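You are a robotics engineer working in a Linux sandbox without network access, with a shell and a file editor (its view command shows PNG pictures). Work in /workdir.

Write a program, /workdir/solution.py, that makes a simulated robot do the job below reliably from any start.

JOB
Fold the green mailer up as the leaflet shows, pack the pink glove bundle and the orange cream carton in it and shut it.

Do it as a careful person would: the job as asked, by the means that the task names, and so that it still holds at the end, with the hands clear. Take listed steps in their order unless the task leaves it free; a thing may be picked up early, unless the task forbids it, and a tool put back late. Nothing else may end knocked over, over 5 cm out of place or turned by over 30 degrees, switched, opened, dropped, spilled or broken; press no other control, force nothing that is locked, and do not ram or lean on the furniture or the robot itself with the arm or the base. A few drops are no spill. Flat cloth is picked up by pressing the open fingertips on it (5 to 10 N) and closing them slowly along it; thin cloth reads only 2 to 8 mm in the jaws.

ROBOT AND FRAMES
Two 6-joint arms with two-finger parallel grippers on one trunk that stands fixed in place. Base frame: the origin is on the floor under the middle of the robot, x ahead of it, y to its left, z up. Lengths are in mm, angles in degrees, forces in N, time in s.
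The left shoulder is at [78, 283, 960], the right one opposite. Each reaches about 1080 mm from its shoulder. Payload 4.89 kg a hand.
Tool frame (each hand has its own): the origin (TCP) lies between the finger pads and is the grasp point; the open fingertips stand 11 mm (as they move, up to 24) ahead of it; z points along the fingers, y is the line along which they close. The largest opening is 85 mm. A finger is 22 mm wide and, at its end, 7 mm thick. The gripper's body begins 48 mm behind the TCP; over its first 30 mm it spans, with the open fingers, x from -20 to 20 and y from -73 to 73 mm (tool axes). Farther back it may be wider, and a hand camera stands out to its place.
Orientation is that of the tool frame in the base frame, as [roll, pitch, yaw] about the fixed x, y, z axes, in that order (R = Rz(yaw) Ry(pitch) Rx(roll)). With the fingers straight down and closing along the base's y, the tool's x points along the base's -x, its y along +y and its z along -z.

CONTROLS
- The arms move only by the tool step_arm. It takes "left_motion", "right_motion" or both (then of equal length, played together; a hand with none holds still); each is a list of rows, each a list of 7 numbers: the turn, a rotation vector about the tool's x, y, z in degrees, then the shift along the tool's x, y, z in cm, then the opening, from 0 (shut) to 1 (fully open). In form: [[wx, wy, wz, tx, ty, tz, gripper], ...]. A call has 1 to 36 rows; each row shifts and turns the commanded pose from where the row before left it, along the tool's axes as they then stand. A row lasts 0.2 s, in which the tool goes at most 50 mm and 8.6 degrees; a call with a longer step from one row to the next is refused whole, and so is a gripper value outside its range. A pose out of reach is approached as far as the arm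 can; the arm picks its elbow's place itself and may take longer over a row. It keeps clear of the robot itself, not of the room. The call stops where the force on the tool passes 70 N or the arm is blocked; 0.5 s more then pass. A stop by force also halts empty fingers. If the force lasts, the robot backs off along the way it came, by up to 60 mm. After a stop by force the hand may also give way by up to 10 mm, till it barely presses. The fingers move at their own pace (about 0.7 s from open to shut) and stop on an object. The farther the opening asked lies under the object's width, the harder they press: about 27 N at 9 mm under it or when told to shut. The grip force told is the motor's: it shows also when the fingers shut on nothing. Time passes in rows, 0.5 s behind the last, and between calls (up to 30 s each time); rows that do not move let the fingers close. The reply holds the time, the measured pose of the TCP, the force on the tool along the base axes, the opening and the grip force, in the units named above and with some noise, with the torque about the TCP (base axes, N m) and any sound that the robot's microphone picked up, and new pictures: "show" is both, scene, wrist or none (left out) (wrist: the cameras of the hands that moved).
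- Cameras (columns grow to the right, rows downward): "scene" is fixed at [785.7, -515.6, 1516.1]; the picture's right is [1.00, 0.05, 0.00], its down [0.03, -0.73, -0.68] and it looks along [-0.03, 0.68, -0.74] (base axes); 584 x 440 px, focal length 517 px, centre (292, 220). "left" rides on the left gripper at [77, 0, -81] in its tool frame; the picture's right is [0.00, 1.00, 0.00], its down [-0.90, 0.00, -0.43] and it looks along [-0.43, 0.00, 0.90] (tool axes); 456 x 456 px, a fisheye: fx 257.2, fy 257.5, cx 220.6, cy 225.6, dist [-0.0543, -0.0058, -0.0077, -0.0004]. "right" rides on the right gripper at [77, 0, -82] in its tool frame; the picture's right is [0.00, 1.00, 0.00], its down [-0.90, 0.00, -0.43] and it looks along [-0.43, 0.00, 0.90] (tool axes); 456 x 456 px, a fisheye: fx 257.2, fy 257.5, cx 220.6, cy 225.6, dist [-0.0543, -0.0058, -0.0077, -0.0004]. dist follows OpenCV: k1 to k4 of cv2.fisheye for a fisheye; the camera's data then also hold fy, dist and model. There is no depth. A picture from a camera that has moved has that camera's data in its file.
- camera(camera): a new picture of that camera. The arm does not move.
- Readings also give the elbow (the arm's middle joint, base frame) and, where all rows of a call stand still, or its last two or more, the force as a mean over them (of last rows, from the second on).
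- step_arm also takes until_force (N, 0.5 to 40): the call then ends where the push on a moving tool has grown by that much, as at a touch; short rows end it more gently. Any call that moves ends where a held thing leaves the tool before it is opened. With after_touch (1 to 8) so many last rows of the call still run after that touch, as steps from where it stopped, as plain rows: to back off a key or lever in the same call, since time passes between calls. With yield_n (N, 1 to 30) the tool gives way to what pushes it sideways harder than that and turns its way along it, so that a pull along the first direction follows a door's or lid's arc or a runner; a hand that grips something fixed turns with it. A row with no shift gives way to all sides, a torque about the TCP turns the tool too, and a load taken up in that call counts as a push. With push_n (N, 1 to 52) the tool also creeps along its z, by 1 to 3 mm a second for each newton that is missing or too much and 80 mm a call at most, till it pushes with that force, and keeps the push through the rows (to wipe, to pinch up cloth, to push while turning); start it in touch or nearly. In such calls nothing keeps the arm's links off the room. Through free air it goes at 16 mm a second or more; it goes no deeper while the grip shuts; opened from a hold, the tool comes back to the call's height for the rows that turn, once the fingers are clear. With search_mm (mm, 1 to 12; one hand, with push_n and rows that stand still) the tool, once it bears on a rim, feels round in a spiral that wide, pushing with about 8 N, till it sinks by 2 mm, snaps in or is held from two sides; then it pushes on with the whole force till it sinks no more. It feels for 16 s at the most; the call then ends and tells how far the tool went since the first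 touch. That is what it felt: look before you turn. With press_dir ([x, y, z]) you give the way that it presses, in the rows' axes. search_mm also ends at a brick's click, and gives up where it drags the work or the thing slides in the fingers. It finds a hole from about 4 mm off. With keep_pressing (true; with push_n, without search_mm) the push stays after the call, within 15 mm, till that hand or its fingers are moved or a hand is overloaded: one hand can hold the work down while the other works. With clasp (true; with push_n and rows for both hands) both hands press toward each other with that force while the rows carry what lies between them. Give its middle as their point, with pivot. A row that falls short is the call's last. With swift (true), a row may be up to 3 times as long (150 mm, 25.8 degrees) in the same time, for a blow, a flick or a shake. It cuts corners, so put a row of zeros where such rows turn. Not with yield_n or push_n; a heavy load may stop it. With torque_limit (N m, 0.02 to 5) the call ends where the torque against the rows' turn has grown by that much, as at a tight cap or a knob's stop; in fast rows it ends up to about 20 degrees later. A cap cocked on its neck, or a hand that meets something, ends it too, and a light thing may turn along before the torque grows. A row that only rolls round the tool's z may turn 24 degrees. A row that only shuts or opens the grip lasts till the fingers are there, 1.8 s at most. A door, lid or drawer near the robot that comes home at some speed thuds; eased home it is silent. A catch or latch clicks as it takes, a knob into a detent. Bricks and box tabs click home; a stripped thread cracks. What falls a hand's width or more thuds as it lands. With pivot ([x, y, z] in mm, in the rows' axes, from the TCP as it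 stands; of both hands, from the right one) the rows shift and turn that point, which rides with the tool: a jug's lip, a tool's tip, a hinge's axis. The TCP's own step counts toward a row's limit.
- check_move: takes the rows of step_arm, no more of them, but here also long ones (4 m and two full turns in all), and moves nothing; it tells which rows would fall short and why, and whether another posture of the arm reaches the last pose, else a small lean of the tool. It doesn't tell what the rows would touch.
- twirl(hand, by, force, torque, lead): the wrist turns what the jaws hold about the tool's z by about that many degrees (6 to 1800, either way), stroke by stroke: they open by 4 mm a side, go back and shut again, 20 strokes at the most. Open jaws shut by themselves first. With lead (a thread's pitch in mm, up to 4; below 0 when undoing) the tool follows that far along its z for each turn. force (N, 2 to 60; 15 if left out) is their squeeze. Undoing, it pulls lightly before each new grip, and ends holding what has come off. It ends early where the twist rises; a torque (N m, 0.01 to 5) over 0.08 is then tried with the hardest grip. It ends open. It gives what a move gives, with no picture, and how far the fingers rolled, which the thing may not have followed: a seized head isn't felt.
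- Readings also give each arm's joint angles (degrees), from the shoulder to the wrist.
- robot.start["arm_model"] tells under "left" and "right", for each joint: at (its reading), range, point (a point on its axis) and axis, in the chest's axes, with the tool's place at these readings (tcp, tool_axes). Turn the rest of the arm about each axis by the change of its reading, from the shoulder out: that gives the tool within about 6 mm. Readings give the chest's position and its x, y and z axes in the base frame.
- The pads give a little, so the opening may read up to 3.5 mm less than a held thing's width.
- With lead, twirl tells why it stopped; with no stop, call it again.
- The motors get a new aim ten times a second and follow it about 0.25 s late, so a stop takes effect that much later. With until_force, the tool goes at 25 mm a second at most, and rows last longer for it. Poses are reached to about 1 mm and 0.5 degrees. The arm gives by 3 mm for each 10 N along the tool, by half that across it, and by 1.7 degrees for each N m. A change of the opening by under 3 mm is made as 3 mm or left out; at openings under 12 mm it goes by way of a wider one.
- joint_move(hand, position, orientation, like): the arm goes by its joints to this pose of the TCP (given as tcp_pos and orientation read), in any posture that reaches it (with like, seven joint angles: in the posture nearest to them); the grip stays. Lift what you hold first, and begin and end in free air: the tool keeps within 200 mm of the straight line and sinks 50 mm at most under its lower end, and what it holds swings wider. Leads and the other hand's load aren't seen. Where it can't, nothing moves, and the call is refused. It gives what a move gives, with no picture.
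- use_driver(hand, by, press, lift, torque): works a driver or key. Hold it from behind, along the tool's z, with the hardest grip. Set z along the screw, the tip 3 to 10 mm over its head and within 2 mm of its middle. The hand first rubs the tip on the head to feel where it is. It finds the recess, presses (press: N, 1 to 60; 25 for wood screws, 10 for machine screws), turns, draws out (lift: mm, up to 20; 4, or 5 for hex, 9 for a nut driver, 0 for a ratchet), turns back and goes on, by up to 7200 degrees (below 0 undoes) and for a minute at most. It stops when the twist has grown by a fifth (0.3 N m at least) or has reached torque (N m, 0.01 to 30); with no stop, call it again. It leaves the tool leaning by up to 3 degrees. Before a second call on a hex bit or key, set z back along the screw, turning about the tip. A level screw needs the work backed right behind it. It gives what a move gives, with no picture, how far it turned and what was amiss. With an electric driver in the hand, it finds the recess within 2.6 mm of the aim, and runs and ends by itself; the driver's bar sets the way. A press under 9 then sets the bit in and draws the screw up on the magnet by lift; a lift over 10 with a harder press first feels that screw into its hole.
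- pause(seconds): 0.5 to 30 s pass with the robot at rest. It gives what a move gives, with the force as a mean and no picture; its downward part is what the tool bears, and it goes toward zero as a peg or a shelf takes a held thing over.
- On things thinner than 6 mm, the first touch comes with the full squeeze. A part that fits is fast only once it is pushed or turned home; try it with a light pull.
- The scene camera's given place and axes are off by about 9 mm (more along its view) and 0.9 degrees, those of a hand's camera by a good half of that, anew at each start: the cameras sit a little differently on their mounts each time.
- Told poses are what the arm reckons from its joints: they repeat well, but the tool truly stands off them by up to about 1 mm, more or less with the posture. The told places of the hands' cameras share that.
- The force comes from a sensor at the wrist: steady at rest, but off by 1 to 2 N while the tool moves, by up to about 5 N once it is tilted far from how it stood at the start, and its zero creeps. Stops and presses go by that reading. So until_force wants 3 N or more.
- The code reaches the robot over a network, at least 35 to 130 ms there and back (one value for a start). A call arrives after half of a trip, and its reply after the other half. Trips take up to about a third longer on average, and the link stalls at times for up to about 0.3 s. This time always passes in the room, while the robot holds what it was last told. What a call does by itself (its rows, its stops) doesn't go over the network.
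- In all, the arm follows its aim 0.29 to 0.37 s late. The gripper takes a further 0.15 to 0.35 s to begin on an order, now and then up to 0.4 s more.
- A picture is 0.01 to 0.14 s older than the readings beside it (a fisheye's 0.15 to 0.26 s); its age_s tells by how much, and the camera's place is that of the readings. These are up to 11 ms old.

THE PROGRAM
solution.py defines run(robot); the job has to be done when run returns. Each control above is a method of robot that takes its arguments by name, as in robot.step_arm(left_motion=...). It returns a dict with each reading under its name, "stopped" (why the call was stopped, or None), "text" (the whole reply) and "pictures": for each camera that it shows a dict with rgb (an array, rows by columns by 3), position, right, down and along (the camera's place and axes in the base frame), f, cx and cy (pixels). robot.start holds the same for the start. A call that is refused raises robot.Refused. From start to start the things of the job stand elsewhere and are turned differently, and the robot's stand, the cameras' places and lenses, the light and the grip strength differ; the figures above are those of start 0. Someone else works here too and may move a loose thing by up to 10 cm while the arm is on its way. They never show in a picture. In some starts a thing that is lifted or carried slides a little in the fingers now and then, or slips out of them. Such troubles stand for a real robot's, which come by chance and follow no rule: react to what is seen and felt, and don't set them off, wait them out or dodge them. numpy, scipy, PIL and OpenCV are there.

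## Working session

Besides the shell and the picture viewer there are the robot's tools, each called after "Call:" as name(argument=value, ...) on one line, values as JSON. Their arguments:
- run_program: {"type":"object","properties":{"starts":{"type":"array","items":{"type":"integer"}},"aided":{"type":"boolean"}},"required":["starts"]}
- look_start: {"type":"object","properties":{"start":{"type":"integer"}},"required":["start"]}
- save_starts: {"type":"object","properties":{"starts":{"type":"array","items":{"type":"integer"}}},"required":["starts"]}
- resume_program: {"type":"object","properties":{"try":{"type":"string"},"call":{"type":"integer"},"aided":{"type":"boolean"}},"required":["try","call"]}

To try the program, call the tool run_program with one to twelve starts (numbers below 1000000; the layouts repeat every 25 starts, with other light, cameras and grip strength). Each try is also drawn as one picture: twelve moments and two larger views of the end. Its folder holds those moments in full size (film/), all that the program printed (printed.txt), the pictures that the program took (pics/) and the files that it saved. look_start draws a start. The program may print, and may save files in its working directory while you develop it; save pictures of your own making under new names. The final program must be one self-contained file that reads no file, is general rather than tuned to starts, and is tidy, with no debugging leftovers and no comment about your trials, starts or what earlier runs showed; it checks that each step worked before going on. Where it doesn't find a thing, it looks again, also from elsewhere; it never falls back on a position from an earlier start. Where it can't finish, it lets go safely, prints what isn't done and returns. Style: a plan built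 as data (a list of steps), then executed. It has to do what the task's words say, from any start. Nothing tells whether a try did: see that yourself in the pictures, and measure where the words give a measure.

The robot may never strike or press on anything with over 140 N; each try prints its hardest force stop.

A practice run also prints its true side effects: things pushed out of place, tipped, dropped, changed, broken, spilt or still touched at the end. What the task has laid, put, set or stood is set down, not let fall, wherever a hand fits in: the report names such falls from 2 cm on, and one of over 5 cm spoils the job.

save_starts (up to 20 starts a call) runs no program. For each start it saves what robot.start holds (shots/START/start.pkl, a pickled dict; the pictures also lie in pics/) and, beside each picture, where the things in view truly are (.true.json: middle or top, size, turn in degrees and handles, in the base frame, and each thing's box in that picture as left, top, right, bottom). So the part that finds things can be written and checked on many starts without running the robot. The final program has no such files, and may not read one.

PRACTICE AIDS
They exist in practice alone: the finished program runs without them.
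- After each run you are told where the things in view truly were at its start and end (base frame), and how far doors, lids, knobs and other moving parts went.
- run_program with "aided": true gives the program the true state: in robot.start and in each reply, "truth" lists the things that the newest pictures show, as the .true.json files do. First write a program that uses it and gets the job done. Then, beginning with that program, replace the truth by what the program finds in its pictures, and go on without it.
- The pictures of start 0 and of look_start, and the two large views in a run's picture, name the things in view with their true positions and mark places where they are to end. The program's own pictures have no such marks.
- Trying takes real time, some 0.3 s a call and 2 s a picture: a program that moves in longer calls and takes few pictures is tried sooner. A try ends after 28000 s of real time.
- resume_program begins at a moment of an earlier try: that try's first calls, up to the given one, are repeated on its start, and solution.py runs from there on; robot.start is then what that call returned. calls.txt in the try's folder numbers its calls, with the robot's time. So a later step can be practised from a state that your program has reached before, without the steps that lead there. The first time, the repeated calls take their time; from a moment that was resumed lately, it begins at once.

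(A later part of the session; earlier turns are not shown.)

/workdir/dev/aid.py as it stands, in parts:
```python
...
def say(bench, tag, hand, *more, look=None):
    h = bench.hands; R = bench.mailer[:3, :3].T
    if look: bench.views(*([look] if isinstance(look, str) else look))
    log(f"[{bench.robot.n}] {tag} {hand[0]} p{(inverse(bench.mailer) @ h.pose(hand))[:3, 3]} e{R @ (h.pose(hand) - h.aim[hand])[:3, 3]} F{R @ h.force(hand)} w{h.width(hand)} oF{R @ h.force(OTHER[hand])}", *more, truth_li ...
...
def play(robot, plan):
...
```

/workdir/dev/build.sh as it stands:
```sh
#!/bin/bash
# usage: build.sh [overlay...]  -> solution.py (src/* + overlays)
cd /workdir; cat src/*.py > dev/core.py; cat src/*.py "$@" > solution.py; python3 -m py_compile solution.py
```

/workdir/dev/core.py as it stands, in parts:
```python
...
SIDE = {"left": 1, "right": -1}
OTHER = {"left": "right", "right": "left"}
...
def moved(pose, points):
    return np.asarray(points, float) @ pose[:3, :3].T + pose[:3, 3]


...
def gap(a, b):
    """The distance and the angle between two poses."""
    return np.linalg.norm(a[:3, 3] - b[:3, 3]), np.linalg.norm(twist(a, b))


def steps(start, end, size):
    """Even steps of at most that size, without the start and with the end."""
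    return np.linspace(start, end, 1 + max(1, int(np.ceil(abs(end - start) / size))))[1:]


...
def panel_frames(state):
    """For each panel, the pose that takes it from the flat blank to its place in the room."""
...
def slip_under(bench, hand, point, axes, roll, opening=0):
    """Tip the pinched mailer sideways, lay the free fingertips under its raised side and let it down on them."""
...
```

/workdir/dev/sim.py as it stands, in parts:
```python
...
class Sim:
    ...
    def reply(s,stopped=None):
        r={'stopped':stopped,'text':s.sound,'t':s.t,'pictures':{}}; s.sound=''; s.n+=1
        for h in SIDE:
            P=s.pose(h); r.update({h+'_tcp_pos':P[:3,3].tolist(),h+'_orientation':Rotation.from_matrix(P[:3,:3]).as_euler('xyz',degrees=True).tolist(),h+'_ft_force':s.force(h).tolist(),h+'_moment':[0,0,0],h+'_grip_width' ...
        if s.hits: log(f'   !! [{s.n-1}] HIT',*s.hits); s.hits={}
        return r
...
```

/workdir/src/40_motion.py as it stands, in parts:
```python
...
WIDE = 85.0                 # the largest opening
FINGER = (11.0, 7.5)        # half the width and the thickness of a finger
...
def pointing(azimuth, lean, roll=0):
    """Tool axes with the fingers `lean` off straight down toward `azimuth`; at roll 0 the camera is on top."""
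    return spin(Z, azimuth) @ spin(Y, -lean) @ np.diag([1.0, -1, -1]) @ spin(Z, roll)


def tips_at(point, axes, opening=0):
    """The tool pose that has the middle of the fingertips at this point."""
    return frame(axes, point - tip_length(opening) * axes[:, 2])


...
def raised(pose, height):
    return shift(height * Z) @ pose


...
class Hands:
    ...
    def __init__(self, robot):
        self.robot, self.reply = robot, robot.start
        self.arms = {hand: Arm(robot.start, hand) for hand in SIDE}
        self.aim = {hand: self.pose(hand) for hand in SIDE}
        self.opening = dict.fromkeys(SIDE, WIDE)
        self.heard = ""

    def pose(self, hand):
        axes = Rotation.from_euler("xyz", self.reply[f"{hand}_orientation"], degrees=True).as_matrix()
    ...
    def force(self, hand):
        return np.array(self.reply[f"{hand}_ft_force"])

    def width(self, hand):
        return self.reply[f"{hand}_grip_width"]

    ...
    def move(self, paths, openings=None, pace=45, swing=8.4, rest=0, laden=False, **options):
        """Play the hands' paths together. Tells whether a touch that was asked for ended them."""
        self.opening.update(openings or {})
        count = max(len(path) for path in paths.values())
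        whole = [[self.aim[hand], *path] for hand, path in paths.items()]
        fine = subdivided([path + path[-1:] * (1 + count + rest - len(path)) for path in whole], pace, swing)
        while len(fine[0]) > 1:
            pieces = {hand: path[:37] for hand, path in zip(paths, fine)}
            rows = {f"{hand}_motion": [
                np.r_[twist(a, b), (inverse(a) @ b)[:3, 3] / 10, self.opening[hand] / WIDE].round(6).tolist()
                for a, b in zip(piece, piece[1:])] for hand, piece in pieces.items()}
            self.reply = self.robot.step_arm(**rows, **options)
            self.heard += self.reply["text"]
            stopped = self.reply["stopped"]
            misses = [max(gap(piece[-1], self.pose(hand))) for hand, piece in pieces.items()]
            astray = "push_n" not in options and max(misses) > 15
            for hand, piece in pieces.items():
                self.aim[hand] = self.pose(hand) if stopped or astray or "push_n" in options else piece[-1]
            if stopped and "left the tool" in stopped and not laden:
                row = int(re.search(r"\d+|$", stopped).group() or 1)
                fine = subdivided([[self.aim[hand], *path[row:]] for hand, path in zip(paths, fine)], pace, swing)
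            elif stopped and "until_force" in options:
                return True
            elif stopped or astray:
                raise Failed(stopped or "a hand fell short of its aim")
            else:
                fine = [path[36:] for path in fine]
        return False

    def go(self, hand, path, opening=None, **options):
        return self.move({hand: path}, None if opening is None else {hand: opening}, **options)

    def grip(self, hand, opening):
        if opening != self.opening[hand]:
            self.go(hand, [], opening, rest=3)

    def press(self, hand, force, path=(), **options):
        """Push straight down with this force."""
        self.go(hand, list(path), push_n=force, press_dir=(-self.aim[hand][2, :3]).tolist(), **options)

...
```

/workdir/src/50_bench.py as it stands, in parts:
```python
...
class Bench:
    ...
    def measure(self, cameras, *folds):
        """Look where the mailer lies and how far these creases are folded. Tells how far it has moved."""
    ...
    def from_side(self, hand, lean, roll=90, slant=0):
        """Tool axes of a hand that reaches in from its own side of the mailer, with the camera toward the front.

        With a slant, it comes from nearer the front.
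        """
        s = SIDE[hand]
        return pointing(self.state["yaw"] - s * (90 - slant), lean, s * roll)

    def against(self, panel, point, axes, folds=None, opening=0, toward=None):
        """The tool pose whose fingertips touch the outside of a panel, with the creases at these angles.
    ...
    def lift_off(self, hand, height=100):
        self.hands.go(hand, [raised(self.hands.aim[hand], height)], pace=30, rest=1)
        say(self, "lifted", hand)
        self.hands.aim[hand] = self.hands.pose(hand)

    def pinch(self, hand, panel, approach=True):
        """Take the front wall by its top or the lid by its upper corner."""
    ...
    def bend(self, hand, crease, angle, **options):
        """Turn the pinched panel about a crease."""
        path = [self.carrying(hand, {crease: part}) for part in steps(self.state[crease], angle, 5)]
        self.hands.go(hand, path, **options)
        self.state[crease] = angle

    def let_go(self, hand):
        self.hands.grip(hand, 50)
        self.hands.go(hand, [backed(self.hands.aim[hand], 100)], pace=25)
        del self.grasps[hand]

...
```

```bash
cd /workdir; for r in 014 018 019 020 021; do echo "== $r"; cut -c1-260 runs/${r}_start14/log.txt; done | tail -130
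```

```text
== [174] t=364 done swap
[178] seen 635.6,158.0,730.1 y0.4 fw=78.9 bw=89.2 misfit 0.000 0.043 0.002 TRUE 635,159,732 y0 t0 bw=88 lbe=93 lfe=94 llw=2 l=2 rbe=91 rfe=94
[182] over r p[ -7.  -83.6  45.4] e[-0.7  0.4 -1.3] F[ 0.6 -0.3  0.5] w29.9 oF[ 2.4 -1.9  3.6] [array([ -9.2, -86.4,  30.5]), array([  4.8, -86.4,  21.6])] TRUE 635,159,732 y0 t0 bw=88 fw=79 lbe=93 llw=2 l=2 rbe=91 rfe=94
[184] ears r p[ -7.  -83.7  45.6] e[-0.7  0.3 -1.1] F[ 0.6 -0.5  0.6] w2.9 oF[ 2.2 -1.5  3.4] TRUE 635,159,732 y0 t0 bw=88 fw=79 lbe=93 llw=2 l=2 rbe=90 rfe=90
[186] down r p[ -5.8 -81.8  39.6] e[ 0.5  2.2 10.9] F[-4.6 -0.6 22.1] w3.2 oF[-0.6 -2.   2.5] TRUE 637,160,732 y0 t0 bw=92 fw=86 lbe=93 llw=2 l=-3 rbe=91 rfe=91
[191] held r p[ -6.4 -81.4  39.5] e[-0.6  0.4 -0.1] F[1.  0.3 2.3] w3.2 oF[ 1.7 -1.8  3.1] TRUE 636,161,732 y0 t0 bw=92 fw=86 lbe=93 lfe=94 llw=6 rbe=90 rfe=90
[194] seen 635.8,161.1,730.1 y0.0 fw=86.7 bw=91.6 misfit 0.004 0.011 0.011 TRUE 636,161,732 y0 t0 bw=92 fw=86 lbe=93 lfe=94 llw=6 rbe=90 rfe=90
== [194] t=384 done hold_ears right
[197] tipped r p[ -5.1 -91.8  59.6] e[ 0.3  0.9 -0.3] F[-0.4 -0.3 -0.3] w3.2 oF[ 1.9 -1.5  3.4] TRUE 637,158,765 y0 t9 bw=92 fw=86 rbe=90 rfe=90
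[200] under l p[-33.5 217.4  27.5] e[-1.5 -0.5 -0.5] F[ 1.4 -0.8  2.3] w0.0 oF[-0.9 -1.   2.4] TRUE 636,162,733 y0 t1 bw=92 fw=86 liw=5 low=11 lwt=6 rbe=90 rfe=90
[204] roll 90 l p[-9.2 88.1 81.7] e[-1.2 -0.6  0.9] F[ 0.8 -0.3  5.6] w86.0 oF[-0.1 -1.4 -0.2] TRUE 642,155,731 y-5 t0 bw=67 fw=87 lbe=101 lfe=94 liw=24 llw=44 low=90 lwt=62 rbe=91 rfe=97
[206] astride l p[-9.1 84.  53.2] e[-1.1 -1.   2.2] F[ 0.4 -0.8  8.9] w86.0 oF[-0.1 -1.5 -0.3] TRUE 642,155,731 y-5 t0 bw=66 fw=87 lbe=93 lfe=94 liw=92 low=90 lwt=38 rbe=91 rfe=96
[209] squeeze l p[-7.8 82.8 61.9] e[ 0.2 -2.2 10.9] F[-2.7 -2.6 29. ] w36.0 oF[ 1.8  5.8 -1. ] TRUE 643,169,731 y-4 t0 bw=67 fw=85 lbe=89 lfe=94 liw=109 low=89 lwt=28 rbe=91 rfe=81
[212] eased l p[-9.3 79.7 63.5] e[-1.3 -5.3 12.5] F[-1.4 -4.3  2.9] w41.0 oF[2.3 3.8 0.1] TRUE 641,164,731 y-3 t0 bw=67 fw=86 lbe=89 lfe=94 liw=104 low=89 lwt=29 rbe=91 rfe=88
[219] seen 644.1,167.6,730.1 y-2.3 fw=78.7 bw=67.5 misfit 0.059 0.029 0.024 TRUE 643,167,731 y-2 t0 bw=67 fw=80 lbe=89 lfe=92 liw=112 llw=44 low=89 lwt=25 rfe=88
== [219] t=422 done roll left
Traceback (most recent call last):
  File "solution.py", line 946, in play
    step(bench, *args); snapshot(bench)
    ~~~~^^^^^^^^^^^^^^
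  File "solution.py", line 984, in roll
    slip_under(bench, hand, (-32, s * 198), bench.from_side(hand, 55), 9)
    ~~~~~~~~~~^^^^^^^^^^^^^^^^^^^^^^^^^^^^^^^^^^^^^^^^^^^^^^^^^^^^^^^^^^^
  File "solution.py", line 793, in slip_under
    hands.go(holder, tipping)
    ~~~~~~~~^^^^^^^^^^^^^^^^^
  File "solution.py", line 517, in go
    return self.move({hand: path}, None if opening is None else {hand: opening}, **options)
           ~~~~~~~~~^^^^^^^^^^^^^^^^^^^^^^^^^^^^^^^^^^^^^^^^^^^^^^^^^^^^^^^^^^^^^^^^^^^^^^^
  File "solution.py", line 511, in move
    raise Failed(stopped or "a hand fell short of its aim")
<run_path>.Failed: a hand fell short of its aim

== 019
[174] pinched l p[ 97.9  69.2 158.8] e[-0.7 -0.8 -0.8] F[ 1.  -1.7  3.8] w2.9 oF[-3.1  0.8  2. ] 
== [174] t=364 done swap
[178] seen 637.0,158.8,730.1 y0.4 fw=79.1 bw=82.5 misfit 0.001 0.022 0.001 TRUE 637,160,732 y0 t0 bw=82 lbe=93 lfe=94 llw=2 rbe=91 rfe=94
[183] ears r p[ -6.7 -83.8  45.1] e[-0.8  0.2 -0.8] F[-0.5 -1.   0.2] w2.9 oF[ 1.8 -2.1  4. ] TRUE 637,160,732 y0 t0 bw=82 fw=79 lbe=93 llw=2 rbe=90 rfe=90
[189] seen 637.1,160.1,730.1 y0.2 fw=79.6 bw=82.6 misfit 0.003 0.006 0.019 TRUE 637,160,732 y0 t0 bw=82 fw=79 lbe=93 lfe=94 llw=6 rbe=90 rfe=90
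== [189] t=380 done hold_ears right
[192] tipped r p[ -6.3 -93.5  65.7] e[-0.7  0.6 -0.3] F[-0.7 -0.9 -0.7] w2.9 oF[ 1.7 -2.6  3.3] TRUE 637,157,766 y0 t9 bw=82 fw=79 rbe=90 rfe=90
[194] under l p[-32.8 217.   27.5] e[-0.8 -0.8 -0.5] F[ 1.9 -1.   2. ] w0.0 oF[-0.8 -0.7 -0.5] 
[198] roll 45 l p[-15.7 104.3 111.4] e[-0.7 -0.5 -0.8] F[-0.5  2.4  1.4] w85.3 oF[ 0.1 -2.5 -1.1] TRUE 637,159,732 y0 t0 bw=82 fw=79 lbe=106 lfe=102 liw=13 llw=6 low=92 lwt=25 rbe=91 rfe=91
[200] pressed r p[ -6.7 -83.7  44.1] e[0. 0. 0.] F[-3.8 -2.8 16.8] w3.2 oF[0.8 2.3 1.2] TRUE 637,159,732 y1 t0 bw=82 fw=80 lbe=106 lfe=101 liw=13 llw=6 low=92 lwt=25 rbe=92 rfe=92
[202] roll 100 l p[-16.2  87.9  74.5] e[-1.2 -0.7  0.4] F[1.1 0.5 4.1] w85.7 oF[-3.7 -2.7 17. ] TRUE 637,159,731 y1 t0 bw=83 fw=80 lbe=104 lfe=101 liw=22 llw=6 low=92 lwt=72 rbe=92 rfe=92
[204] astride l p[-16.7  84.5  49.4] e[-1.7 -0.5  0.4] F[ 1.2 -1.4  3.6] w85.7 oF[-3.6 -2.8 17.2] TRUE 637,159,731 y1 t0 bw=84 fw=80 lbe=96 lfe=97 liw=59 low=91 lwt=69 rbe=92 rfe=92
[207] squeeze l p[-16.6  86.3  48.6] e[-1.6  1.3 -0.4] F[1.7 4.5 1.5] w9.4 oF[-4.1 -1.5 16.7] TRUE 638,161,732 y1 t0 bw=85 fw=81 lbe=90 lfe=90 liw=112 low=90 lwt=68 rbe=90 rfe=90
[210] eased l p[-16.7  86.2  49.4] e[-1.7  1.2  0.4] F[-0.2 -1.4  1.7] w40.3 oF[-5.7 -1.8 16.9] TRUE 638,161,731 y1 t0 fw=82 lbe=90 lfe=89 liw=98 llw=6 low=89 lwt=60 rbe=90 rfe=90
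[212] unloaded r p[ -6.9 -83.8  39.5] e[ -0.2  -0.1 -12.6] F[-0.8 -0.1  2.4] w3.2 oF[ 0.6 -1.4  1.3] 
[214] lifted r p[ -4.9 -84.2 137.8] e[  1.8  -0.5 -14.3] F[-0.6 -0.3 -0.6] w29.9 oF[-0.3 -0.2  1.1] 
[218] seen 638.2,161.7,730.1 y0.5 fw=82.3 bw=88.9 misfit 0.003 0.031 0.001 TRUE 638,161,732 y1 t0 bw=88 fw=82 lbe=90 lfe=90 liw=118 llw=6 low=90 lwt=62 rbe=90 rfe=90
== [218] t=421 done roll left
[221] tipped l p[-16.8  92.3  49.4] e[-1.1  1.  -0. ] F[0.7 0.1 0.9] w9.4 oF[-3.8  1.9  2.7] TRUE 638,163,747 y1 t9 bw=88 fw=82 lfe=90 liw=118 llw=6 low=90 lwt=62 rfe=90
[223] under r p[ -30.8 -218.2   28.3] e[ 1.2 -0.4  0.3] F[-3.1  1.2  1.9] w0.0 oF[0.2 0.8 0.3] 
[227] roll 45 r p[ -14.8 -104.8  112.4] e[ 0.2 -0.   0.2] F[-0.  -2.3  0.1] w85.3 oF[0.1 1.5 1.2] TRUE 638,161,732 y1 t0 fw=82 lbe=90 lfe=90 liw=118 low=90 lwt=62 rbe=90 rfe=90 riw=13 row=90 rwt=28
[229] pressed l p[-16.7  85.1  47.9] e[0. 0. 0.] F[-5.1  1.8 18.3] w9.4 oF[ 0.3 -2.1  0.1] TRUE 638,161,732 y1 t0 fw=82 lbe=90 lfe=90 liw=118 low=90 lwt=62 rbe=90 rfe=90 riw=13 row=90 rwt=29
[231] roll 100 r p[-14.7 -89.   75.3] e[ 0.3 -0.4  1.2] F[ 0.9 -0.4  2.9] w85.7 oF[-3.6  1.1 18.3] TRUE 639,161,731 y1 t0 fw=83 lbe=90 lfe=90 liw=118 low=90 lwt=62 rbe=90 rfe=90 riw=17 row=90 rwt=77
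[233] astride r p[-15.2 -85.4  49.7] e[-0.2 -0.4  0.7] F[0.1 0.3 2.3] w85.7 oF[-4.8  1.5 18.7] TRUE 639,161,731 y1 t0 fw=83 lbe=90 lfe=90 liw=117 low=90 lwt=62 rbe=90 rfe=90 riw=40 row=90 rwt=85
[236] squeeze r p[-14.2 -86.5  50.3] e[ 0.8 -1.5  1.3] F[ 0.8 -1.6  3.1] w9.4 oF[-0.1 -3.8 19.9] TRUE 639,160,731 y1 t0 fw=84 lbe=90 lfe=90 liw=117 low=90 lwt=62 rbe=90 rfe=90 riw=108 row=90 rwt=72
[239] eased r p[-14.  -86.6  49.8] e[ 1.  -1.6  0.8] F[0.2 0.3 0.1] w40.0 oF[-0.4 -2.7 16.5] TRUE 639,160,732 y0 t0 fw=84 lbe=90 lfe=90 liw=117 low=90 lwt=63 rbe=90 rfe=90 riw=107 row=90 rwt=72
[241] unloaded l p[-16.9  84.1  47.5] e[-0.2 -1.  -8.4] F[ 0.9 -3.3  1.3] w9.4 oF[-1.2  2.7 -0.2] 
[243] lifted l p[-17.1  84.5 147.3] e[-0.4 -0.6 -8.6] F[-0.2  0.2  0.4] w29.9 oF[-0.5  0.1  0. ] 
[247] seen 638.8,159.2,730.1 y0.8 fw=84.7 bw=87.7 misfit 0.036 0.097 0.011 TRUE 639,160,732 y1 t0 bw=87 fw=83 liw=71 llw=6 lwt=38 rbe=90 rfe=90 riw=108 row=90 rwt=72
== [247] t=460 done roll right
== 020
[174] pinched l p[ 97.6  69.1 158.9] e[-1.  -0.9 -0.7] F[ 0.5 -1.8  3.8] w2.9 oF[-3.  1.  2.] 
== [174] t=364 done swap
[178] seen 636.4,157.8,730.1 y0.2 fw=79.1 bw=82.6 misfit 0.002 0.013 0.002 TRUE 637,159,732 y0 t0 bw=82 lbe=93 lfe=94 llw=2 rbe=91 rfe=94
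[181] ears r p[ -6.  -83.4  44.6] e[-0.1  0.6 -1.3] F[ 0.2 -0.8 -0.2] w3.2 oF[ 2.  -2.6  3.7] 
== [184] t=380 done hold_ears right
[187] tipped r p[ -6.1 -92.   65.6] e[-0.2  0.8 -0.7] F[-1.2 -0.9 -0.9] w2.9 oF[ 1.7 -1.8  3.6] TRUE 637,156,766 y0 t9 bw=82 fw=79 rbe=90 rfe=90
[189] under l p[-32.2 216.9  27.6] e[-0.2 -1.  -0.4] F[ 2.7 -0.7  2.2] w0.0 oF[-0.5 -1.2  0.6] 
[194] pressed r p[ -8.1 -82.1  39.3] e[0. 0. 0.] F[-8.5 -4.1 23.5] w3.2 oF[0.5 1.9 0.7] TRUE 636,158,732 y1 t0 bw=87 fw=81 lbe=104 lfe=94 liw=13 llw=6 low=91 lwt=28 rbe=92 rfe=92
[196] pressed r p[ -7.  -82.1  29.7] e[0. 0. 0.] F[-6.4 -6.3 33.2] w3.2 oF[0.6 1.6 1.1] TRUE 636,158,731 y1 t0 bw=92 fw=90 lbe=94 lfe=94 liw=13 llw=-8 low=90 lwt=29 rbe=92 rfe=92
[198] roll 100 l p[-16.1  87.2  75.6] e[-1.1 -1.5  1.5] F[ 1.5 -0.5  4.8] w86.0 oF[-5.3 -6.2 37.6] TRUE 636,158,731 y1 t0 bw=92 fw=91 lbe=93 lfe=94 liw=68 llw=-3 low=90 lwt=29 rbe=92 rfe=92
[200] astride l p[-16.3  83.9  49.6] e[-1.3 -1.1  0.6] F[ 0.2 -0.3  4.3] w86.0 oF[-4.7 -5.7 37.1] TRUE 636,158,731 y1 t0 bw=92 fw=91 lbe=93 lfe=94 liw=99 llw=-3 low=90 lwt=29 rbe=92 rfe=92
['stopped', 'text', 't', 'chest position', 'chest axes', 'truth', 'pictures'] ['t: 408.1']
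[202] squeeze l p[-16.6  85.2  48.3] e[-1.6  0.2 -0.7] F[-0.2  1.7  1.1] w10.4 oF[-4.4 -5.4 37. ] TRUE 636,159,732 y1 t0 bw=92 fw=91 lbe=90 lfe=90 liw=126 llw=-3 low=91 lwt=51 rbe=92 rfe=92
[204] eased l p[-15.8  83.9  49. ] e[-0.8 -1.1 -0. ] F[ 0.3 -0.7  0.6] w40.0 oF[-3.2 -4.4 37.3] TRUE 636,159,732 y1 t0 bw=92 fw=91 lbe=90 lfe=90 liw=113 llw=-2 low=90 lwt=43 rbe=92 rfe=92
   [208] stopped stopped in row 1 (left hand): the held thing left the tool; the commanded pose is now the measured one
['t: 417.7']
[210] top pressed l p[-14.5  84.6  87.3] e[0. 0. 0.] F[-0.4  0.  13.5] w0.0 oF[-1.7 -0.4 38.4] TRUE 636,159,731 y1 t0 bw=92 fw=91 lbe=90 lfe=91 liw=96 low=31 lwt=33 rbe=91 rfe=92
['t: 419.6']
[212] top pressed l p[-14.4  84.8  85.3] e[0. 0. 0.] F[-2.6  0.9 29. ] w0.0 oF[ 0.3 -0.8 36.4] TRUE 636,159,731 y1 t0 bw=92 fw=91 lbe=91 lfe=91 liw=96 low=30 lwt=33 rbe=91 rfe=92
[217] unloaded r p[ -5.7 -81.2  28.5] e[ 1.3  0.9 -9.2] F[-0.5  0.5 22.9] w3.2 oF[-0.6  0.   3.5] 
Traceback (most recent call last):
  File "solution.py", line 946, in play
    step(bench, *args); snapshot(bench)
    ~~~~^^^^^^^^^^^^^^
  File "solution.py", line 1010, in roll
    bench.lift_off(holder)
    ~~~~~~~~~~~~~~^^^^^^^^
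  File "solution.py", line 623, in lift_off
    self.hands.go(hand, [raised(self.hands.aim[hand], height)], pace=30, rest=1)
    ~~~~~~~~~~~~~^^^^^^^^^^^^^^^^^^^^^^^^^^^^^^^^^^^^^^^^^^^^^^^^^^^^^^^^^^^^^^^
  File "solution.py", line 517, in go
    return self.move({hand: path}, None if opening is None else {hand: opening}, **options)
           ~~~~~~~~~^^^^^^^^^^^^^^^^^^^^^^^^^^^^^^^^^^^^^^^^^^^^^^^^^^^^^^^^^^^^^^^^^^^^^^^
  File "solution.py", line 511, in move
    raise Failed(stopped or "a hand fell short of its aim")
<run_path>.Failed: a hand fell short of its aim

== 021
[220] up r p[-11.4 -83.9 108.6] e[-1.4  1.1 -0.4] F[0.7 0.1 0.1] w40.0 oF[-0.  -2.4 15.7] TRUE 639,160,732 y0 t0 fw=84 lbe=90 lfe=90 liw=117 low=90 lwt=63 rbe=90 rfe=90 riw=107 row=90 rwt=72
[223] over r p[-11.3 -83.6  94.9] e[-1.3  1.4 -0.1] F[-0.3  0.2 -0.3] w0.0 oF[-1. -1. 17.] TRUE 639,160,732 y0 t0 fw=84 lbe=90 lfe=90 liw=117 low=90 lwt=63 rbe=90 rfe=90 riw=107 row=90 rwt=72
   [224]  heard: click, click
['t: 455.6', 'heard: click, click']
[225] top pressed r p[-10.9 -83.5  90.6] e[0. 0. 0.] F[-0.3 -0.2  5.3] w0.0 oF[-1.6 -0.8 20.2] TRUE 639,160,731 y0 t0 fw=84 lbe=90 lfe=90 liw=117 low=90 lwt=63 rbe=90 rfe=90 riw=99 row=90 rwt=80
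['t: 457.6']
[227] top pressed r p[-10.9 -83.3  90.4] e[0. 0. 0.] F[-1.9  0.3 11.3] w0.0 oF[-1.1 -1.  19.4] TRUE 639,160,731 y0 t0 fw=84 lbe=90 lfe=90 liw=117 low=90 lwt=63 rbe=90 rfe=90 riw=99 row=90 rwt=80
['t: 459.6']
[229] top pressed r p[-10.9 -82.6  89.6] e[0. 0. 0.] F[-3.8  0.3 20.5] w0.0 oF[-0.4 -0.9 18.6] TRUE 639,160,731 y0 t0 fw=85 lbe=90 lfe=90 liw=116 low=90 lwt=63 rbe=90 rfe=90 riw=95 row=90 rwt=86
['t: 461.6']
[231] top pressed r p[-10.7 -82.5  88.9] e[0. 0. 0.] F[-6.1  0.8 29.3] w0.0 oF[ 0.3 -0.6 19.1] TRUE 639,160,731 y0 t0 fw=85 lbe=90 lfe=90 liw=116 low=90 lwt=64 rbe=90 rfe=90 riw=88 row=90 rwt=92
['t: 463.6']
[233] top pressed r p[-10.6 -82.4  88.7] e[0. 0. 0.] F[-8.5 -0.8 39.6] w0.0 oF[ 0.9 -0.5 18.6] TRUE 639,160,731 y0 t0 fw=85 lbe=90 lfe=90 liw=116 low=90 lwt=64 rbe=90 rfe=90 riw=86 row=90 rwt=94
Traceback (most recent call last):
  File "solution.py", line 946, in play
    step(bench, *args); snapshot(bench)
    ~~~~^^^^^^^^^^^^^^
  File "solution.py", line 966, in exp
    hands.go(hand, [raised(astride, 80)])
    ~~~~~~~~^^^^^^^^^^^^^^^^^^^^^^^^^^^^^
  File "solution.py", line 517, in go
    return self.move({hand: path}, None if opening is None else {hand: opening}, **options)
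           ~~~~~~~~~^^^^^^^^^^^^^^^^^^^^^^^^^^^^^^^^^^^^^^^^^^^^^^^^^^^^^^^^^^^^^^^^^^^^^^^
  File "solution.py", line 511, in move
    raise Failed(stopped or "a hand fell short of its aim")
<run_path>.Failed: a hand fell short of its aim
```

```bash
cd /workdir; for r in 014 015 016 017; do echo "== $r"; grep -v "^  \|Trace" runs/${r}_start14/log.txt | sed 's/ e\[[^]]*\]//; s/TRUE [0-9,]* //' | cut -c1-200 | tail -22; done
```

```text
== 014
[110] left back ear 130 l p[16.  85.4 43.3] F[ 2.5 -1.3  2.3] w0.0 oF[-3.6  0.2  3.2] y0 t0 bw=84 fw=78 lbe=125 llw=6 l=3 rbe=91
[112] left back ear 160 l p[25.  73.1 42.5] F[ 1.7 -2.1  1.9] w0.0 oF[-3.3  0.5  3.1] y0 t0 bw=84 fw=78 lbe=155 llw=6 l=3 rbe=91
[117] left back ear free l p[-10.3 169.3 169.5] F[ 1.2 -1.3  2.1] w85.3 oF[-3.4  1.5  3.4] y0 t0 bw=85 lbe=93 llw=6 l=2 rbe=91
== [117] t=264 done fold_ear left back
[123] seen 641.4,158.5,730.1 y0.1 fw=80.8 bw=80.7 misfit 0.002 0.003 0.002 y0 t0 lbe=93 llw=6 rbe=91
[126] pinched r p[-66.2 -43.2  57.6] F[-2.4  0.3  2.3] w2.9 oF[ 1.7 -1.6  2.2] 
[130] seen 640.9,158.5,730.1 y0.1 fw=89.9 bw=78.8 misfit 0.002 0.003 0.004 y0 t0 bw=77 fw=87 lbe=93 llw=6 rbe=91
[132] left front ear start l p[-78.8 136.2  41.4] F[ 1.6 -1.6  2.7] w0.0 oF[-2.   1.1  1.2] 
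[134] left front ear 40 l p[-43.6 140.2  41.5] F[ 0.3 -1.3  2.5] w0.0 oF[-1.   1.   1.6] y0 t0 bw=76 fw=87 lbe=93 lfe=37 llw=6 rbe=91
[136] left front ear 130 l p[-21.6  90.4  41.7] F[ 1.6 -0.9  3.3] w0.0 oF[-2.4 -0.1  1.3] y0 t0 bw=76 fw=87 lbe=93 lfe=126 llw=6 rbe=91
[138] left front ear 160 l p[-32.   75.4  42.1] F[ 2.3 -0.9  2.9] w0.0 oF[-2.7  0.8  1.4] y0 t0 bw=76 fw=87 lbe=93 lfe=157 llw=6 rbe=91
[143] left front ear free l p[-11.  169.1 169.6] F[ 1.8 -1.6  2.5] w85.3 oF[-2.1  1.5  2.1] y0 t0 bw=75 fw=87 lbe=93 lfe=94 llw=6 rbe=91
== [143] t=308 done fold_ear left front
[149] seen 641.2,158.8,730.1 y0.3 fw=82.0 bw=76.1 misfit 0.001 0.006 0.002 y0 t0 lbe=93 lfe=94 llw=6 rbe=91
[152] pinched l p[-65.2  42.8  57.6] F[ 1.8 -1.7  2.4] w2.9 oF[-2.8  1.4  1.7] 
[156] seen 639.6,160.2,730.1 y0.3 fw=89.6 bw=75.1 misfit 0.002 0.019 0.002 y0 t0 bw=74 fw=87 lbe=93 lfe=94 llw=6 rbe=91
[158] right front ear start r p[ -79.4 -136.6   41.4] F[-3.7  1.6  2.4] w0.0 oF[ 0.6 -1.6  2.3] 
[160] right front ear 40 r p[ -43.7 -140.8   41.2] F[-5.1  0.8  2.7] w0.0 oF[ 1.9 -1.5  1.7] y1 t0 bw=74 fw=87 lbe=93 lfe=94 rbe=91 rfe=37
[162] right front ear 130 r p[-21.9 -90.7  42.3] F[-3.4  0.2  2.5] w0.0 oF[0.5 0.5 1.5] y0 t0 bw=74 fw=87 lbe=93 lfe=94 rbe=91 rfe=126
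[164] right front ear 160 r p[-32.6 -76.   41.9] F[-2.7  0.8  2.6] w0.0 oF[ 0.2 -0.7  1.5] y0 t0 bw=74 fw=87 lbe=93 lfe=94 rbe=91 rfe=157
[169] right front ear free r p[ -10.6 -169.1  169.2] F[-3.3  1.   2.4] w85.0 oF[ 0.8 -1.7  1.9] y0 t0 bw=74 fw=87 lbe=93 lfe=94 llw=6 rbe=91 rfe=94
== [169] t=354 done fold_ear right front
== 015
[173] tipped l p[-57.   51.5  78.6] F[ 1.3 -1.4  2. ] w2.9 oF[-3.4  1.4  2.2] y0 t10 bw=74 fw=83 lbe=93 lfe=94 low=5 rbe=91 rfe=94
[176] under r p[ -32.3 -217.2   27.5] F[-3.8  0.5  1.9] w0.0 oF[ 1.  -0.9  4. ] y0 t0 bw=74 fw=90 lbe=93 lfe=94 rbe=91 rfe=94 riw=6 row=12 rwt=6
[178] 65 r p[ -16.  -151.9  123.7] F[-0.2 -0.9  0. ] w0.0 oF[1.2 0.5 3.5] y1 t0 bw=74 fw=90 lbe=93 lfe=94 rbe=91 rfe=94 riw=8 row=59 rwt=8
[180] opened r p[ -16.2 -152.2  124. ] F[-0.1 -0.6 -0.5] w85.0 oF[ 1.2 -0.   3.2] y0 t0 bw=74 fw=90 lbe=93 lfe=94 rbe=91 rfe=94 riw=6 row=80 rwt=7
[182] roll 30 r p[  -0.5 -114.9  117.3] F[ 0.4 -2.5  0.2] w85.0 oF[1.1 1.3 2.9] y1 t0 bw=74 fw=90 lbe=93 lfe=94 rbe=91 rfe=94 riw=13 row=90 rwt=16
[184] roll 60 r p[ -0.4 -96.4 103.3] F[-1.2 -1.1  1.4] w85.7 oF[1.  0.1 2.9] y1 t0 bw=74 fw=90 lbe=93 lfe=94 rbe=94 rfe=94 riw=13 row=90 rwt=39
[186] roll 90 r p[ -0.8 -88.6  80.7] F[ 0.6 -0.7  3.4] w85.3 oF[ 0.3 -0.4  4.8] y0 t0 bw=74 fw=90 lbe=93 lfe=94 rbe=99 rfe=94 riw=23 row=90 rwt=64
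[189] astride r p[ -0.6 -84.5  42.8] F[-0.3  0.5  2.9] w85.7 oF[ 1.8 -0.3  2.3] y0 t0 bw=74 fw=90 lbe=93 lfe=94 rbe=93 rfe=94 riw=88 row=90 rwt=46
[191] squeeze 50 r p[ -1.4 -81.3  44.3] F[-0.8  8.3  5.1] w51.5 oF[ 2.4 -9.1  3.3] y0 t0 bw=74 fw=90 lbe=92 lfe=94 rbe=89 rfe=94 riw=106 row=89 rwt=40
[193] squeeze 22 r p[ -1.5 -80.7  44.8] F[-0.4 13.7  4.6] w28.4 oF[  3.1 -14.2   3.1] y-1 t0 bw=75 fw=89 lbe=92 lfe=94 rbe=89 rfe=93 riw=114 row=90 rwt=42
[195] squeeze 0 r p[ -1.4 -82.8  44.8] F[-0.8  6.9  5.4] w20.9 oF[  1.9 -10.2   3.1] y-1 t0 bw=76 fw=90 lbe=92 lfe=94 rbe=90 rfe=91 riw=119 row=90 rwt=46
[197] eased r p[ -1.4 -81.1  46.9] F[-0.5  3.3  3.7] w40.7 oF[ 1.3 -4.8  2.9] y0 t0 bw=77 fw=90 lbe=92 lfe=94 rbe=89 rfe=90 riw=108 row=89 rwt=44
== [197] t=389 done roll_side right
== 016
[173] tipped l p[-56.9  51.4  78.8] F[ 1.3 -1.4  2. ] w2.9 oF[-3.4  1.4  2.2] y0 t10 bw=74 fw=83 lbe=93 lfe=94 low=5 rbe=91 rfe=94
[181] squeeze r p[ -1.7 -82.4  46.6] F[-2.6  8.5  8.7] w24.1 oF[  3.3 -12.3   2.9] y-1 t0 bw=75 fw=90 lbe=92 lfe=94 rbe=89 rfe=92 riw=116 row=90 rwt=44
[185] free r p[ -1.  -85.5  45.5] F[-2.5 -2.6  9.4] w18.4 oF[ 0.8 -1.9  2.6] y0 t0 bw=77 fw=80 lfe=94 llw=6 rbe=90 rfe=90 riw=117 row=90 rwt=50
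[187] seen 638.4,154.5,730.1 y0.4 fw=80.0 bw=77.8 misfit 0.003 0.005 y0 t0 bw=78 fw=80 lfe=94 llw=6 rbe=90 rfe=90 riw=117 row=90 rwt=50
[190] pinched l p[ 89.7  68.8 161.3] F[-0.4 -2.3  3.4] w2.9 oF[-0.2  0.1  5.7] 
[192] back 82 r p[  0.4 -79.3  43.9] F[-1.8 -1.1  5.4] w9.4 oF[ 3.7 -1.9  2. ] y1 t0 bw=81 fw=81 lbe=92 llw=6 l=2 rbe=90 rfe=90 riw=121 row=90 rwt=59
[194] back 87 r p[ -0.2 -78.9  44.1] F[-4.  -0.9  6.6] w9.4 oF[ 7.8 -2.2  1.4] y1 t0 bw=81 fw=81 lbe=92 llw=6 l=7 rbe=90 rfe=90 riw=120 row=90 rwt=59
[196] back 91 r p[ -1.2 -78.7  44.2] F[-6.  -0.3  7.1] w9.4 oF[10.6 -1.4  1.2] y2 t1 bw=81 fw=81 lbe=92 llw=5 l=12 rbe=90 rfe=90 riw=120 row=90 rwt=60
[198] back 95 r p[ -2.1 -78.   45. ] F[-10.9  -0.5   9.1] w9.7 oF[16.3  1.   4.6] y3 t1 bw=82 fw=81 lbe=92 llw=4 l=14 rbe=90 rfe=90 riw=120 row=90 rwt=60
[203] free r p[  0.6 -79.2  43.8] F[-1.7 -0.8  6.9] w9.4 oF[ 1.8 -2.1  2.5] y0 t0 bw=82 fw=81 lbe=92 lfe=94 llw=6 rbe=90 rfe=90 riw=119 row=90 rwt=60
[205] eased r p[  0.3 -79.3  43.9] F[-0.5  0.6  0.1] w29.9 oF[ 1.9 -1.9  2.2] y0 t0 bw=81 fw=81 lbe=92 lfe=94 llw=6 rbe=89 rfe=89 riw=107 row=89 rwt=48
== [205] t=409 done exp
== 017
[174] pinched l p[ 97.9  69.2 158.8] F[ 1.  -1.7  3.8] w2.9 oF[-3.1  0.8  2. ] 
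[178] tipped l p[ 55.4  97.1 185.7] F[ 1.6 -2.8  2.8] w2.9 oF[-3.5  1.8  3. ] y0 t10 bw=83 lbe=92 lfe=94 llw=2 low=3 rfe=94
[181] under r p[ -32.8 -217.4   27.1] F[-3.4  0.2  1.9] w0.0 oF[ 0.9 -1.   3.6] y0 t0 bw=87 lbe=92 lfe=94 llw=2 l=2 rbe=91 rfe=94 riw=6 row=12 rwt=6
[185] roll 90 r p[ -9.  -88.4  80.7] F[ 0.3 -0.8  2.2] w85.7 oF[ 1.6 -1.1  2.9] y0 t0 bw=88 fw=80 lbe=92 llw=2 rbe=91 rfe=95 riw=18 row=90 rwt=68
[187] astride r p[ -9. -85.  50.] F[ 0.2 -0.1  2.8] w86.0 oF[ 1.9 -1.4  3. ] y0 t0 bw=88 fw=80 lbe=92 llw=2 rbe=91 rfe=95 riw=56 row=90 rwt=71
[189] squeeze r p[ -8.4 -85.4  49.3] F[-1.4 -1.6  0.2] w9.4 oF[ 2.4 -0.2  4.8] y0 t0 bw=88 fw=81 lbe=92 llw=2 l=2 rbe=90 rfe=90 riw=111 row=90 rwt=69
[191] squeeze r p[ -8.4 -85.4  49.3] F[-1.4 -1.6  0.2] w9.4 oF[ 2.4 -0.2  4.8] y0 t0 bw=88 fw=82 lbe=92 llw=2 l=2 rbe=90 rfe=90 riw=111 row=90 rwt=69
[193] press 15 r p[ -8.1 -84.4  47.4] F[-3.5 -3.8 15.8] w9.4 oF[ 3.2 -1.4  2.2] y0 t0 bw=88 fw=82 lbe=92 llw=2 l=2 rbe=90 rfe=90 riw=111 row=90 rwt=69
[195] press 25 r p[ -8.  -84.3  47.3] F[-5.  -5.  23.5] w9.4 oF[ 3.2 -0.8  2.1] y0 t0 bw=89 fw=82 lbe=92 llw=2 l=2 rbe=90 rfe=90 riw=111 row=90 rwt=69
[197] press 35 r p[ -7.7 -84.   47.2] F[-7.7 -7.4 34.8] w9.4 oF[ 4.1 -0.6  1.7] y1 t0 bw=89 fw=82 lbe=92 llw=2 rbe=90 rfe=90 riw=110 row=90 rwt=70
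[200] eased r p[ -7.1 -84.2  47.6] F[0.3 0.7 0.9] w40.3 oF[ 1.8 -2.7  2.9] y1 t0 bw=89 fw=82 lbe=92 llw=2 rbe=90 rfe=89 riw=97 row=88 rwt=59
== [200] t=401 done exp
```

```bash
cd /workdir; cp -r src bak/src_ctx3; python3 - <<'E'
import re
p='src/40_motion.py'; s=open(p).read()
s=s.replace('''        self.heard = ""

    def pose''','''        self.sunk = set()   # hands whose commanded pose has crept ahead in a press
        self.heard = ""

    def pose''')
s=s.replace('''            misses = [max(gap(piece[-1], self.pose(hand))) for hand, piece in pieces.items()]
            astray = "push_n" not in options and max(misses) > 15
            for hand, piece in pieces.items():
                self.aim[hand] = self.pose(hand) if stopped or astray or "push_n" in options else piece[-1]
''','''            astray = any(max(gap(pieces[hand][-1], self.pose(hand))) > 15 for hand in set(pieces) - self.sunk)
            for hand, piece in pieces.items():
                self.aim[hand] = self.pose(hand) if stopped or astray or hand in self.sunk else piece[-1]
                if "push_n" not in options and piece[-1][2, 3] - piece[0][2, 3] > 25:
                    self.sunk.discard(hand)
''')
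s=s.replace('''        self.opening.update(openings or {})
''','''        self.opening.update(openings or {})
        self.sunk.update(paths if "push_n" in options else ())
''')
open(p,'w').write(s)
p='src/50_bench.py'; s=open(p).read()
s=s.replace('''        say(self, "lifted", hand)
        self.hands.aim[hand] = self.hands.pose(hand)
''','')
open(p,'w').write(s)
E
cat > dev/x2.py <<'E'
def roll(bench, hand):
    hands, holder, s = bench.hands, OTHER[hand], SIDE[hand]
    outer, top, inner = (f"{hand} {name}" for name in ("outer wall", "wall top", "inner wall"))
    def raising(angle):
        axes = bench.from_side(hand, np.interp(angle, (10, 65), (55, 0)))
        end = (np.interp(angle, (45, 65), (-32, -15)), s * 218.6, 0)
        rim = moved(panel_frames({**bench.state, outer: angle})[inner], end)
        return tips_at(rim + axes @ (0, s * FINGER[1], 19), axes)
    def rolling(angle):
        folds = {outer: 91, top: angle / 2, inner: angle / 2}
        return bench.against(inner, (-15, s * 198), bench.from_side(hand, 0), folds, WIDE, -s * Y)
    slip_under(bench, hand, (-32, s * 198), bench.from_side(hand, 55), 9)
    hands.go(hand, [*map(raising, steps(10, 65, 5))], pace=14, rest=1)
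    hands.grip(hand, WIDE)
    astride = tips_at(moved(bench.mailer, (-15, s * 85, 38)), bench.from_side(hand, 0), WIDE)
    hands.go(hand, [*map(rolling, steps(-10, 100, 10)), astride], pace=8, rest=1)
    say(bench, "astride", hand, look=hand)
    hands.grip(hand, 0)
    say(bench, "squeeze", hand, look=hand)
    snug = hands.width(hand) + 0.6
    hands.grip(hand, 16)
    leaning = tips_at(moved(bench.mailer, (34, s * 85, 36)), pointing(bench.state["yaw"], 43, 180))
    hands.go(hand, [leaning], pace=8, rest=1)
    say(bench, "leaning", hand, look=SIDE)
    hands.grip(hand, snug)
    say(bench, "snug", hand, hands.reply[f"{hand}_grasp_force"], look=hand)
    for d in (5, 10, 15, 20, 24):
        hands.go(hand, [raised(leaning, -d)], pace=2, rest=2)
        say(bench, f"down {d}", hand, hands.reply[f"{hand}_moment"])
        if hands.force(hand)[2] > 12: break
    for f in (15, 30):
        hands.press(hand, f, rest=6)
        say(bench, "pressed", hand, hands.reply[f"{hand}_moment"], look=("scene", holder))
    hands.grip(hand, 0)
    say(bench, "shut", hand, look=hand)
    hands.grip(hand, 30)
    bench.lift_off(hand, 30)
    say(bench, "eased", hand, look=hand)

def swap(bench):
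    bench.let_go('left')
    bench.pinch('left', "lid")
    bench.bend('left', "back wall", 87)
    bench.measure(SIDE, "front wall")
def run(robot):
    play(robot, [(swap,), (roll, 'right')])
E
python3 dev/snap.py runs/014_start14 169; dev/build.sh dev/aid.py tmp/snap.py dev/x2.py
```

```text
(no output)
```

Call:
resume_program(try="014_start14", call=169, aided=true)

```text
start 14: the program ran to its end; ended at 410 s after 41 calls; force stops 0; side effects: mailer lid is still touched; mailer flap is still touched; mailer left dust is still touched; picture: runs/022_start14/film.png
truly, at the start (base frame, mm): green mailer middle [692.0, 109.0, 731.0], turned -53.0 degrees; pink glove bundle middle [896.0, -92.0, 743.0], turned -47.0 degrees; green mailer inside top [696.0, 112.0, 733.0], turned -53.0 degrees; orange cream carton middle [998.0, 5.0, 743.0], turned -47.0 degrees; green mailer left back ear middle [697.0, 249.0, 731.0], turned to 0.0 degrees (shut 90.0, open 0.0); green mailer left lid wing middle [773.0, 294.0, 731.0], turned to 0.0 degrees (shut 90.0, open 0.0); green mailer left wall top middle [600.0, 234.0, 731.0], turned to 0.0 degrees (shut 90.0, open 0.0); green mailer left outer wall middle [621.0, 206.0, 731.0], turned to -0.0 degrees (shut 90.0, open 0.0); green mailer left inner wall middle [580.0, 261.0, 731.0], turned to 0.0 degrees (shut 90.0, open 0.0); green mailer back wall middle [763.0, 162.0, 731.0], turned to -0.0 degrees (shut 90.0, open 0.0); green mailer lid middle [833.0, 213.0, 731.0], turned to -0.0 degrees (shut 90.0, open 0.0); green mailer tuck flap middle [899.0, 262.0, 731.0], turned to -0.0 degrees (shut 90.0, open 0.0); green mailer left front ear middle [557.0, 146.0, 731.0], turned to -0.0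 degrees (shut 90.0, open 0.0); green mailer right lid wing middle [893.0, 133.0, 731.0], turned to 0.0 degrees (shut 90.0, open 0.0); green mailer right back ear middle [827.0, 72.0, 731.0], turned to 0.0 degrees (shut 90.0, open 0.0); green mailer front wall middle [622.0, 57.0, 731.0], turned to 0.0 degrees (shut 90.0, open 0.0)
truly, at the end (base frame, mm): green mailer middle [641.0, 160.0, 732.0], turned -90.0 degrees; pink glove bundle middle [896.0, -92.0, 743.0], turned -47.0 degrees; green mailer inside top [645.0, 160.0, 733.0], turned -90.0 degrees; orange cream carton middle [998.0, 5.0, 743.0], turned -47.0 degrees; green mailer right wall top middle [641.0, 74.0, 795.0], turned to 85.2 degrees (shut 90.0, open 0.0); green mailer right inner wall middle [641.0, 78.0, 764.0], turned to 94.1 degrees (shut 90.0, open 0.0); green mailer right outer wall middle [641.0, 71.0, 763.0], turned to 89.6 degrees (shut 90.0, open 0.0); green mailer right back ear middle [673.0, 74.0, 762.0], turned to 89.5 degrees (shut 90.0, open 0.0); green mailer right front ear middle [608.0, 74.0, 763.0], turned to 89.5 degrees (shut 90.0, open 0.0); green mailer left lid wing middle [700.0, 260.0, 850.0], turned to 1.4 degrees (shut 90.0, open 0.0); green mailer tuck flap middle [705.0, 160.0, 932.0], turned to 0.0 degrees (shut 90.0, open 0.0); green mailer lid middle [701.0, 160.0, 849.0], turned to -2.1 degrees (shut 90.0, open 0.0); green mailer right lid wing middle [701.0, 59.0, 850.0], turned to 0.2 degrees (shut 90.0, open 0.0); green mailer back wall middle [698.0, 160.0, 763.0], turned to 89.1 degrees (shut 90.0, open 0.0); green mailer front wall middle [583.0, 159.0, 763.0], turned to 87.6 degrees (shut 90.0, open 0.0); green mailer left back ear middle [672.0, 243.0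, 762.0], turned to 92.5 degrees (shut 90.0, open 0.0)
truly, parts that move: green mailer left back ear turns from 90 (shut) to 0 (open) degrees: 0 at the start, 0 to 92.6 on the way, 92.5 at the end; green mailer left lid wing turns from 90 (shut) to 0 (open) degrees: 0 at the start, 0 to 6.1 on the way, 1.4 at the end; green mailer left wall top turns from 90 (shut) to 0 (open) degrees: 0 at the start, 0 to 0 on the way, -0 at the end; green mailer left outer wall turns from 90 (shut) to 0 (open) degrees: -0 at the start, -0 to 2.7 on the way, 2.7 at the end; green mailer left inner wall turns from 90 (shut) to 0 (open) degrees: 0 at the start, 0 to 0 on the way, -0 at the end; green mailer back wall turns from 90 (shut) to 0 (open) degrees: -0 at the start, -0 to 89.1 on the way, 89.1 at the end; green mailer lid turns from 90 (shut) to 0 (open) degrees: -0 at the start, -2.1 to 2.5 on the way, -2.1 at the end; green mailer tuck flap turns from 90 (shut) to 0 (open) degrees: -0 at the start, -0 to -0 on the way, 0 at the end
```

```bash
cd /workdir; cat > dev/lg.sh <<'E'
#!/bin/bash
# compact log: lg.sh FILE
sed 's/  */ /g; s/\[ /[/g; s/ \]/]/g; s/TRUE [0-9,-]* /T /' "$1" | cut -c1-230
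E
chmod +x dev/lg.sh; dev/lg.sh runs/022_start14/log.txt; ls runs/022_start14/pics/*.png | tail -14
```

```text
[174] pinched l p[97.5 68.8 159.5] e[-1.1 -1.2 -0.1] F[0.9 -1.5 3.8] w2.9 oF[-2.9 1.1 2.] 
[178] seen 636.1,157.9,730.1 y0.2 fw=78.6 misfit 0.001 0.001 0.002 T y0 t0 bw=85 lbe=93 lfe=94 llw=2 l=2 rbe=91 rfe=94
== [178] t=365 done swap
[181] tipped l p[68. 99. 185.5] e[-0.5 -0.9 -0.1] F[1.3 -3.1 2.8] w2.9 oF[-3.1 1.6 2.4] T y0 t10 bw=82 lbe=92 lfe=94 llw=2 low=3 rfe=94
[187] astride r p[-16. -84.8 49.] e[-1. 0.2 -0.] F[0.1 0.8 2.] w85.3 oF[1.1 -1.5 2.3] T y0 t0 bw=86 fw=80 lbe=92 llw=2 rbe=91 rfe=95 riw=58 row=90 rwt=70
[189] squeeze r p[-15.7 -84.9 47.2] e[-0.7 0.1 -1.8] F[-0.7 0.7 0.1] w9.4 oF[2.9 -2.7 3.5] T y1 t0 bw=85 fw=81 lbe=92 l=2 rbe=90 rfe=90 riw=111 row=90 rwt=69
[193] leaning r p[16.7 -84.8 52.9] e[-0.8 0.2 -0.8] F[-2.3 0.4 0.1] w16.6 oF[3. -4.7 4.7] T y1 t0 bw=89 fw=81 lbe=92 rbe=90 rfe=90 riw=115 row=90 rwt=60
[195] snug r p[16.5 -84.4 52.9] e[-1. 0.6 -0.8] F[-1.9 0.7 -0.8] w10.4 oF[3. -4.9 4.8] 1.0 T y1 t0 bw=89 fw=81 lbe=92 rbe=90 rfe=90 riw=118 row=90 rwt=60
[196] down 5 r p[16.4 -84.7 48.3] e[-1.1 0.3 -0.4] F[-0.9 0.8 0.4] w10.4 oF[2.3 -5.1 5.3] [0.04, -0.11, 0.1] 
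[197] down 10 r p[16.5 -85. 43.] e[-1. 0. -0.7] F[-0.6 1.2 0.9] w10.4 oF[2.6 -5.3 4.9] [0.07, -0.1, 0.13] 
[198] down 15 r p[16.1 -84.6 40.8] e[-1.4 0.4 2.1] F[-0.4 0.4 6.4] w10.4 oF[2.8 -5.5 4.3] [0.06, 0.17, 0.13] 
[199] down 20 r p[16.1 -84.5 40.] e[-1.4 0.5 6.3] F[-0.6 1. 13.3] w10.4 oF[2.4 -5.3 3.9] [0.05, 0.46, 0.1] 
[202] pressed r p[16.1 -84.3 39.5] e[0. 0. 0.] F[-2.9 0.2 14.4] w10.4 oF[2.4 -5.3 4.] [0.1, 0.49, 0.14] T y1 t0 bw=89 fw=82 lbe=92 rbe=90 rfe=90 riw=108 row=90 rwt=71
 [203] heard: click, click
[205] pressed r p[16.2 -83.8 37.3] e[0. 0. 0.] F[-3.3 1.3 28.3] w10.4 oF[2.4 -5.2 3.2] [0.05, 0.98, 0.06] T y1 t0 bw=89 fw=83 lbe=92 rbe=90 rfe=90 riw=96 row=90 rwt=84
[207] shut r p[16.2 -84.1 37.1] e[0. 0. 0.] F[-2. -1.6 30.9] w9.7 oF[3.1 -4.1 1.] T y1 t0 bw=89 fw=87 lbe=92 l=-2 rbe=90 rfe=90 riw=94 row=90 rwt=86
[210] eased r p[16.1 -85.1 53.4] e[0. 0. 0.] F[-0.7 -1. -0.7] w30.2 oF[1.5 -2.1 3.1] T y0 t0 bw=89 fw=88 lbe=92 l=-2 rbe=90 rfe=90 riw=94 row=90 rwt=85
== [210] t=410 done roll right
runs/022_start14/pics/209_left.png
runs/022_start14/pics/210_right.png
runs/022_start14/pics/213_right.png
runs/022_start14/pics/220_right.png
runs/022_start14/pics/222_right.png
runs/022_start14/pics/225_left.png
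runs/022_start14/pics/226_right.png
runs/022_start14/pics/228_right.png
runs/022_start14/pics/234_scene.png
runs/022_start14/pics/235_left.png
runs/022_start14/pics/237_scene.png
runs/022_start14/pics/238_left.png
runs/022_start14/pics/240_right.png
runs/022_start14/pics/243_right.png
```

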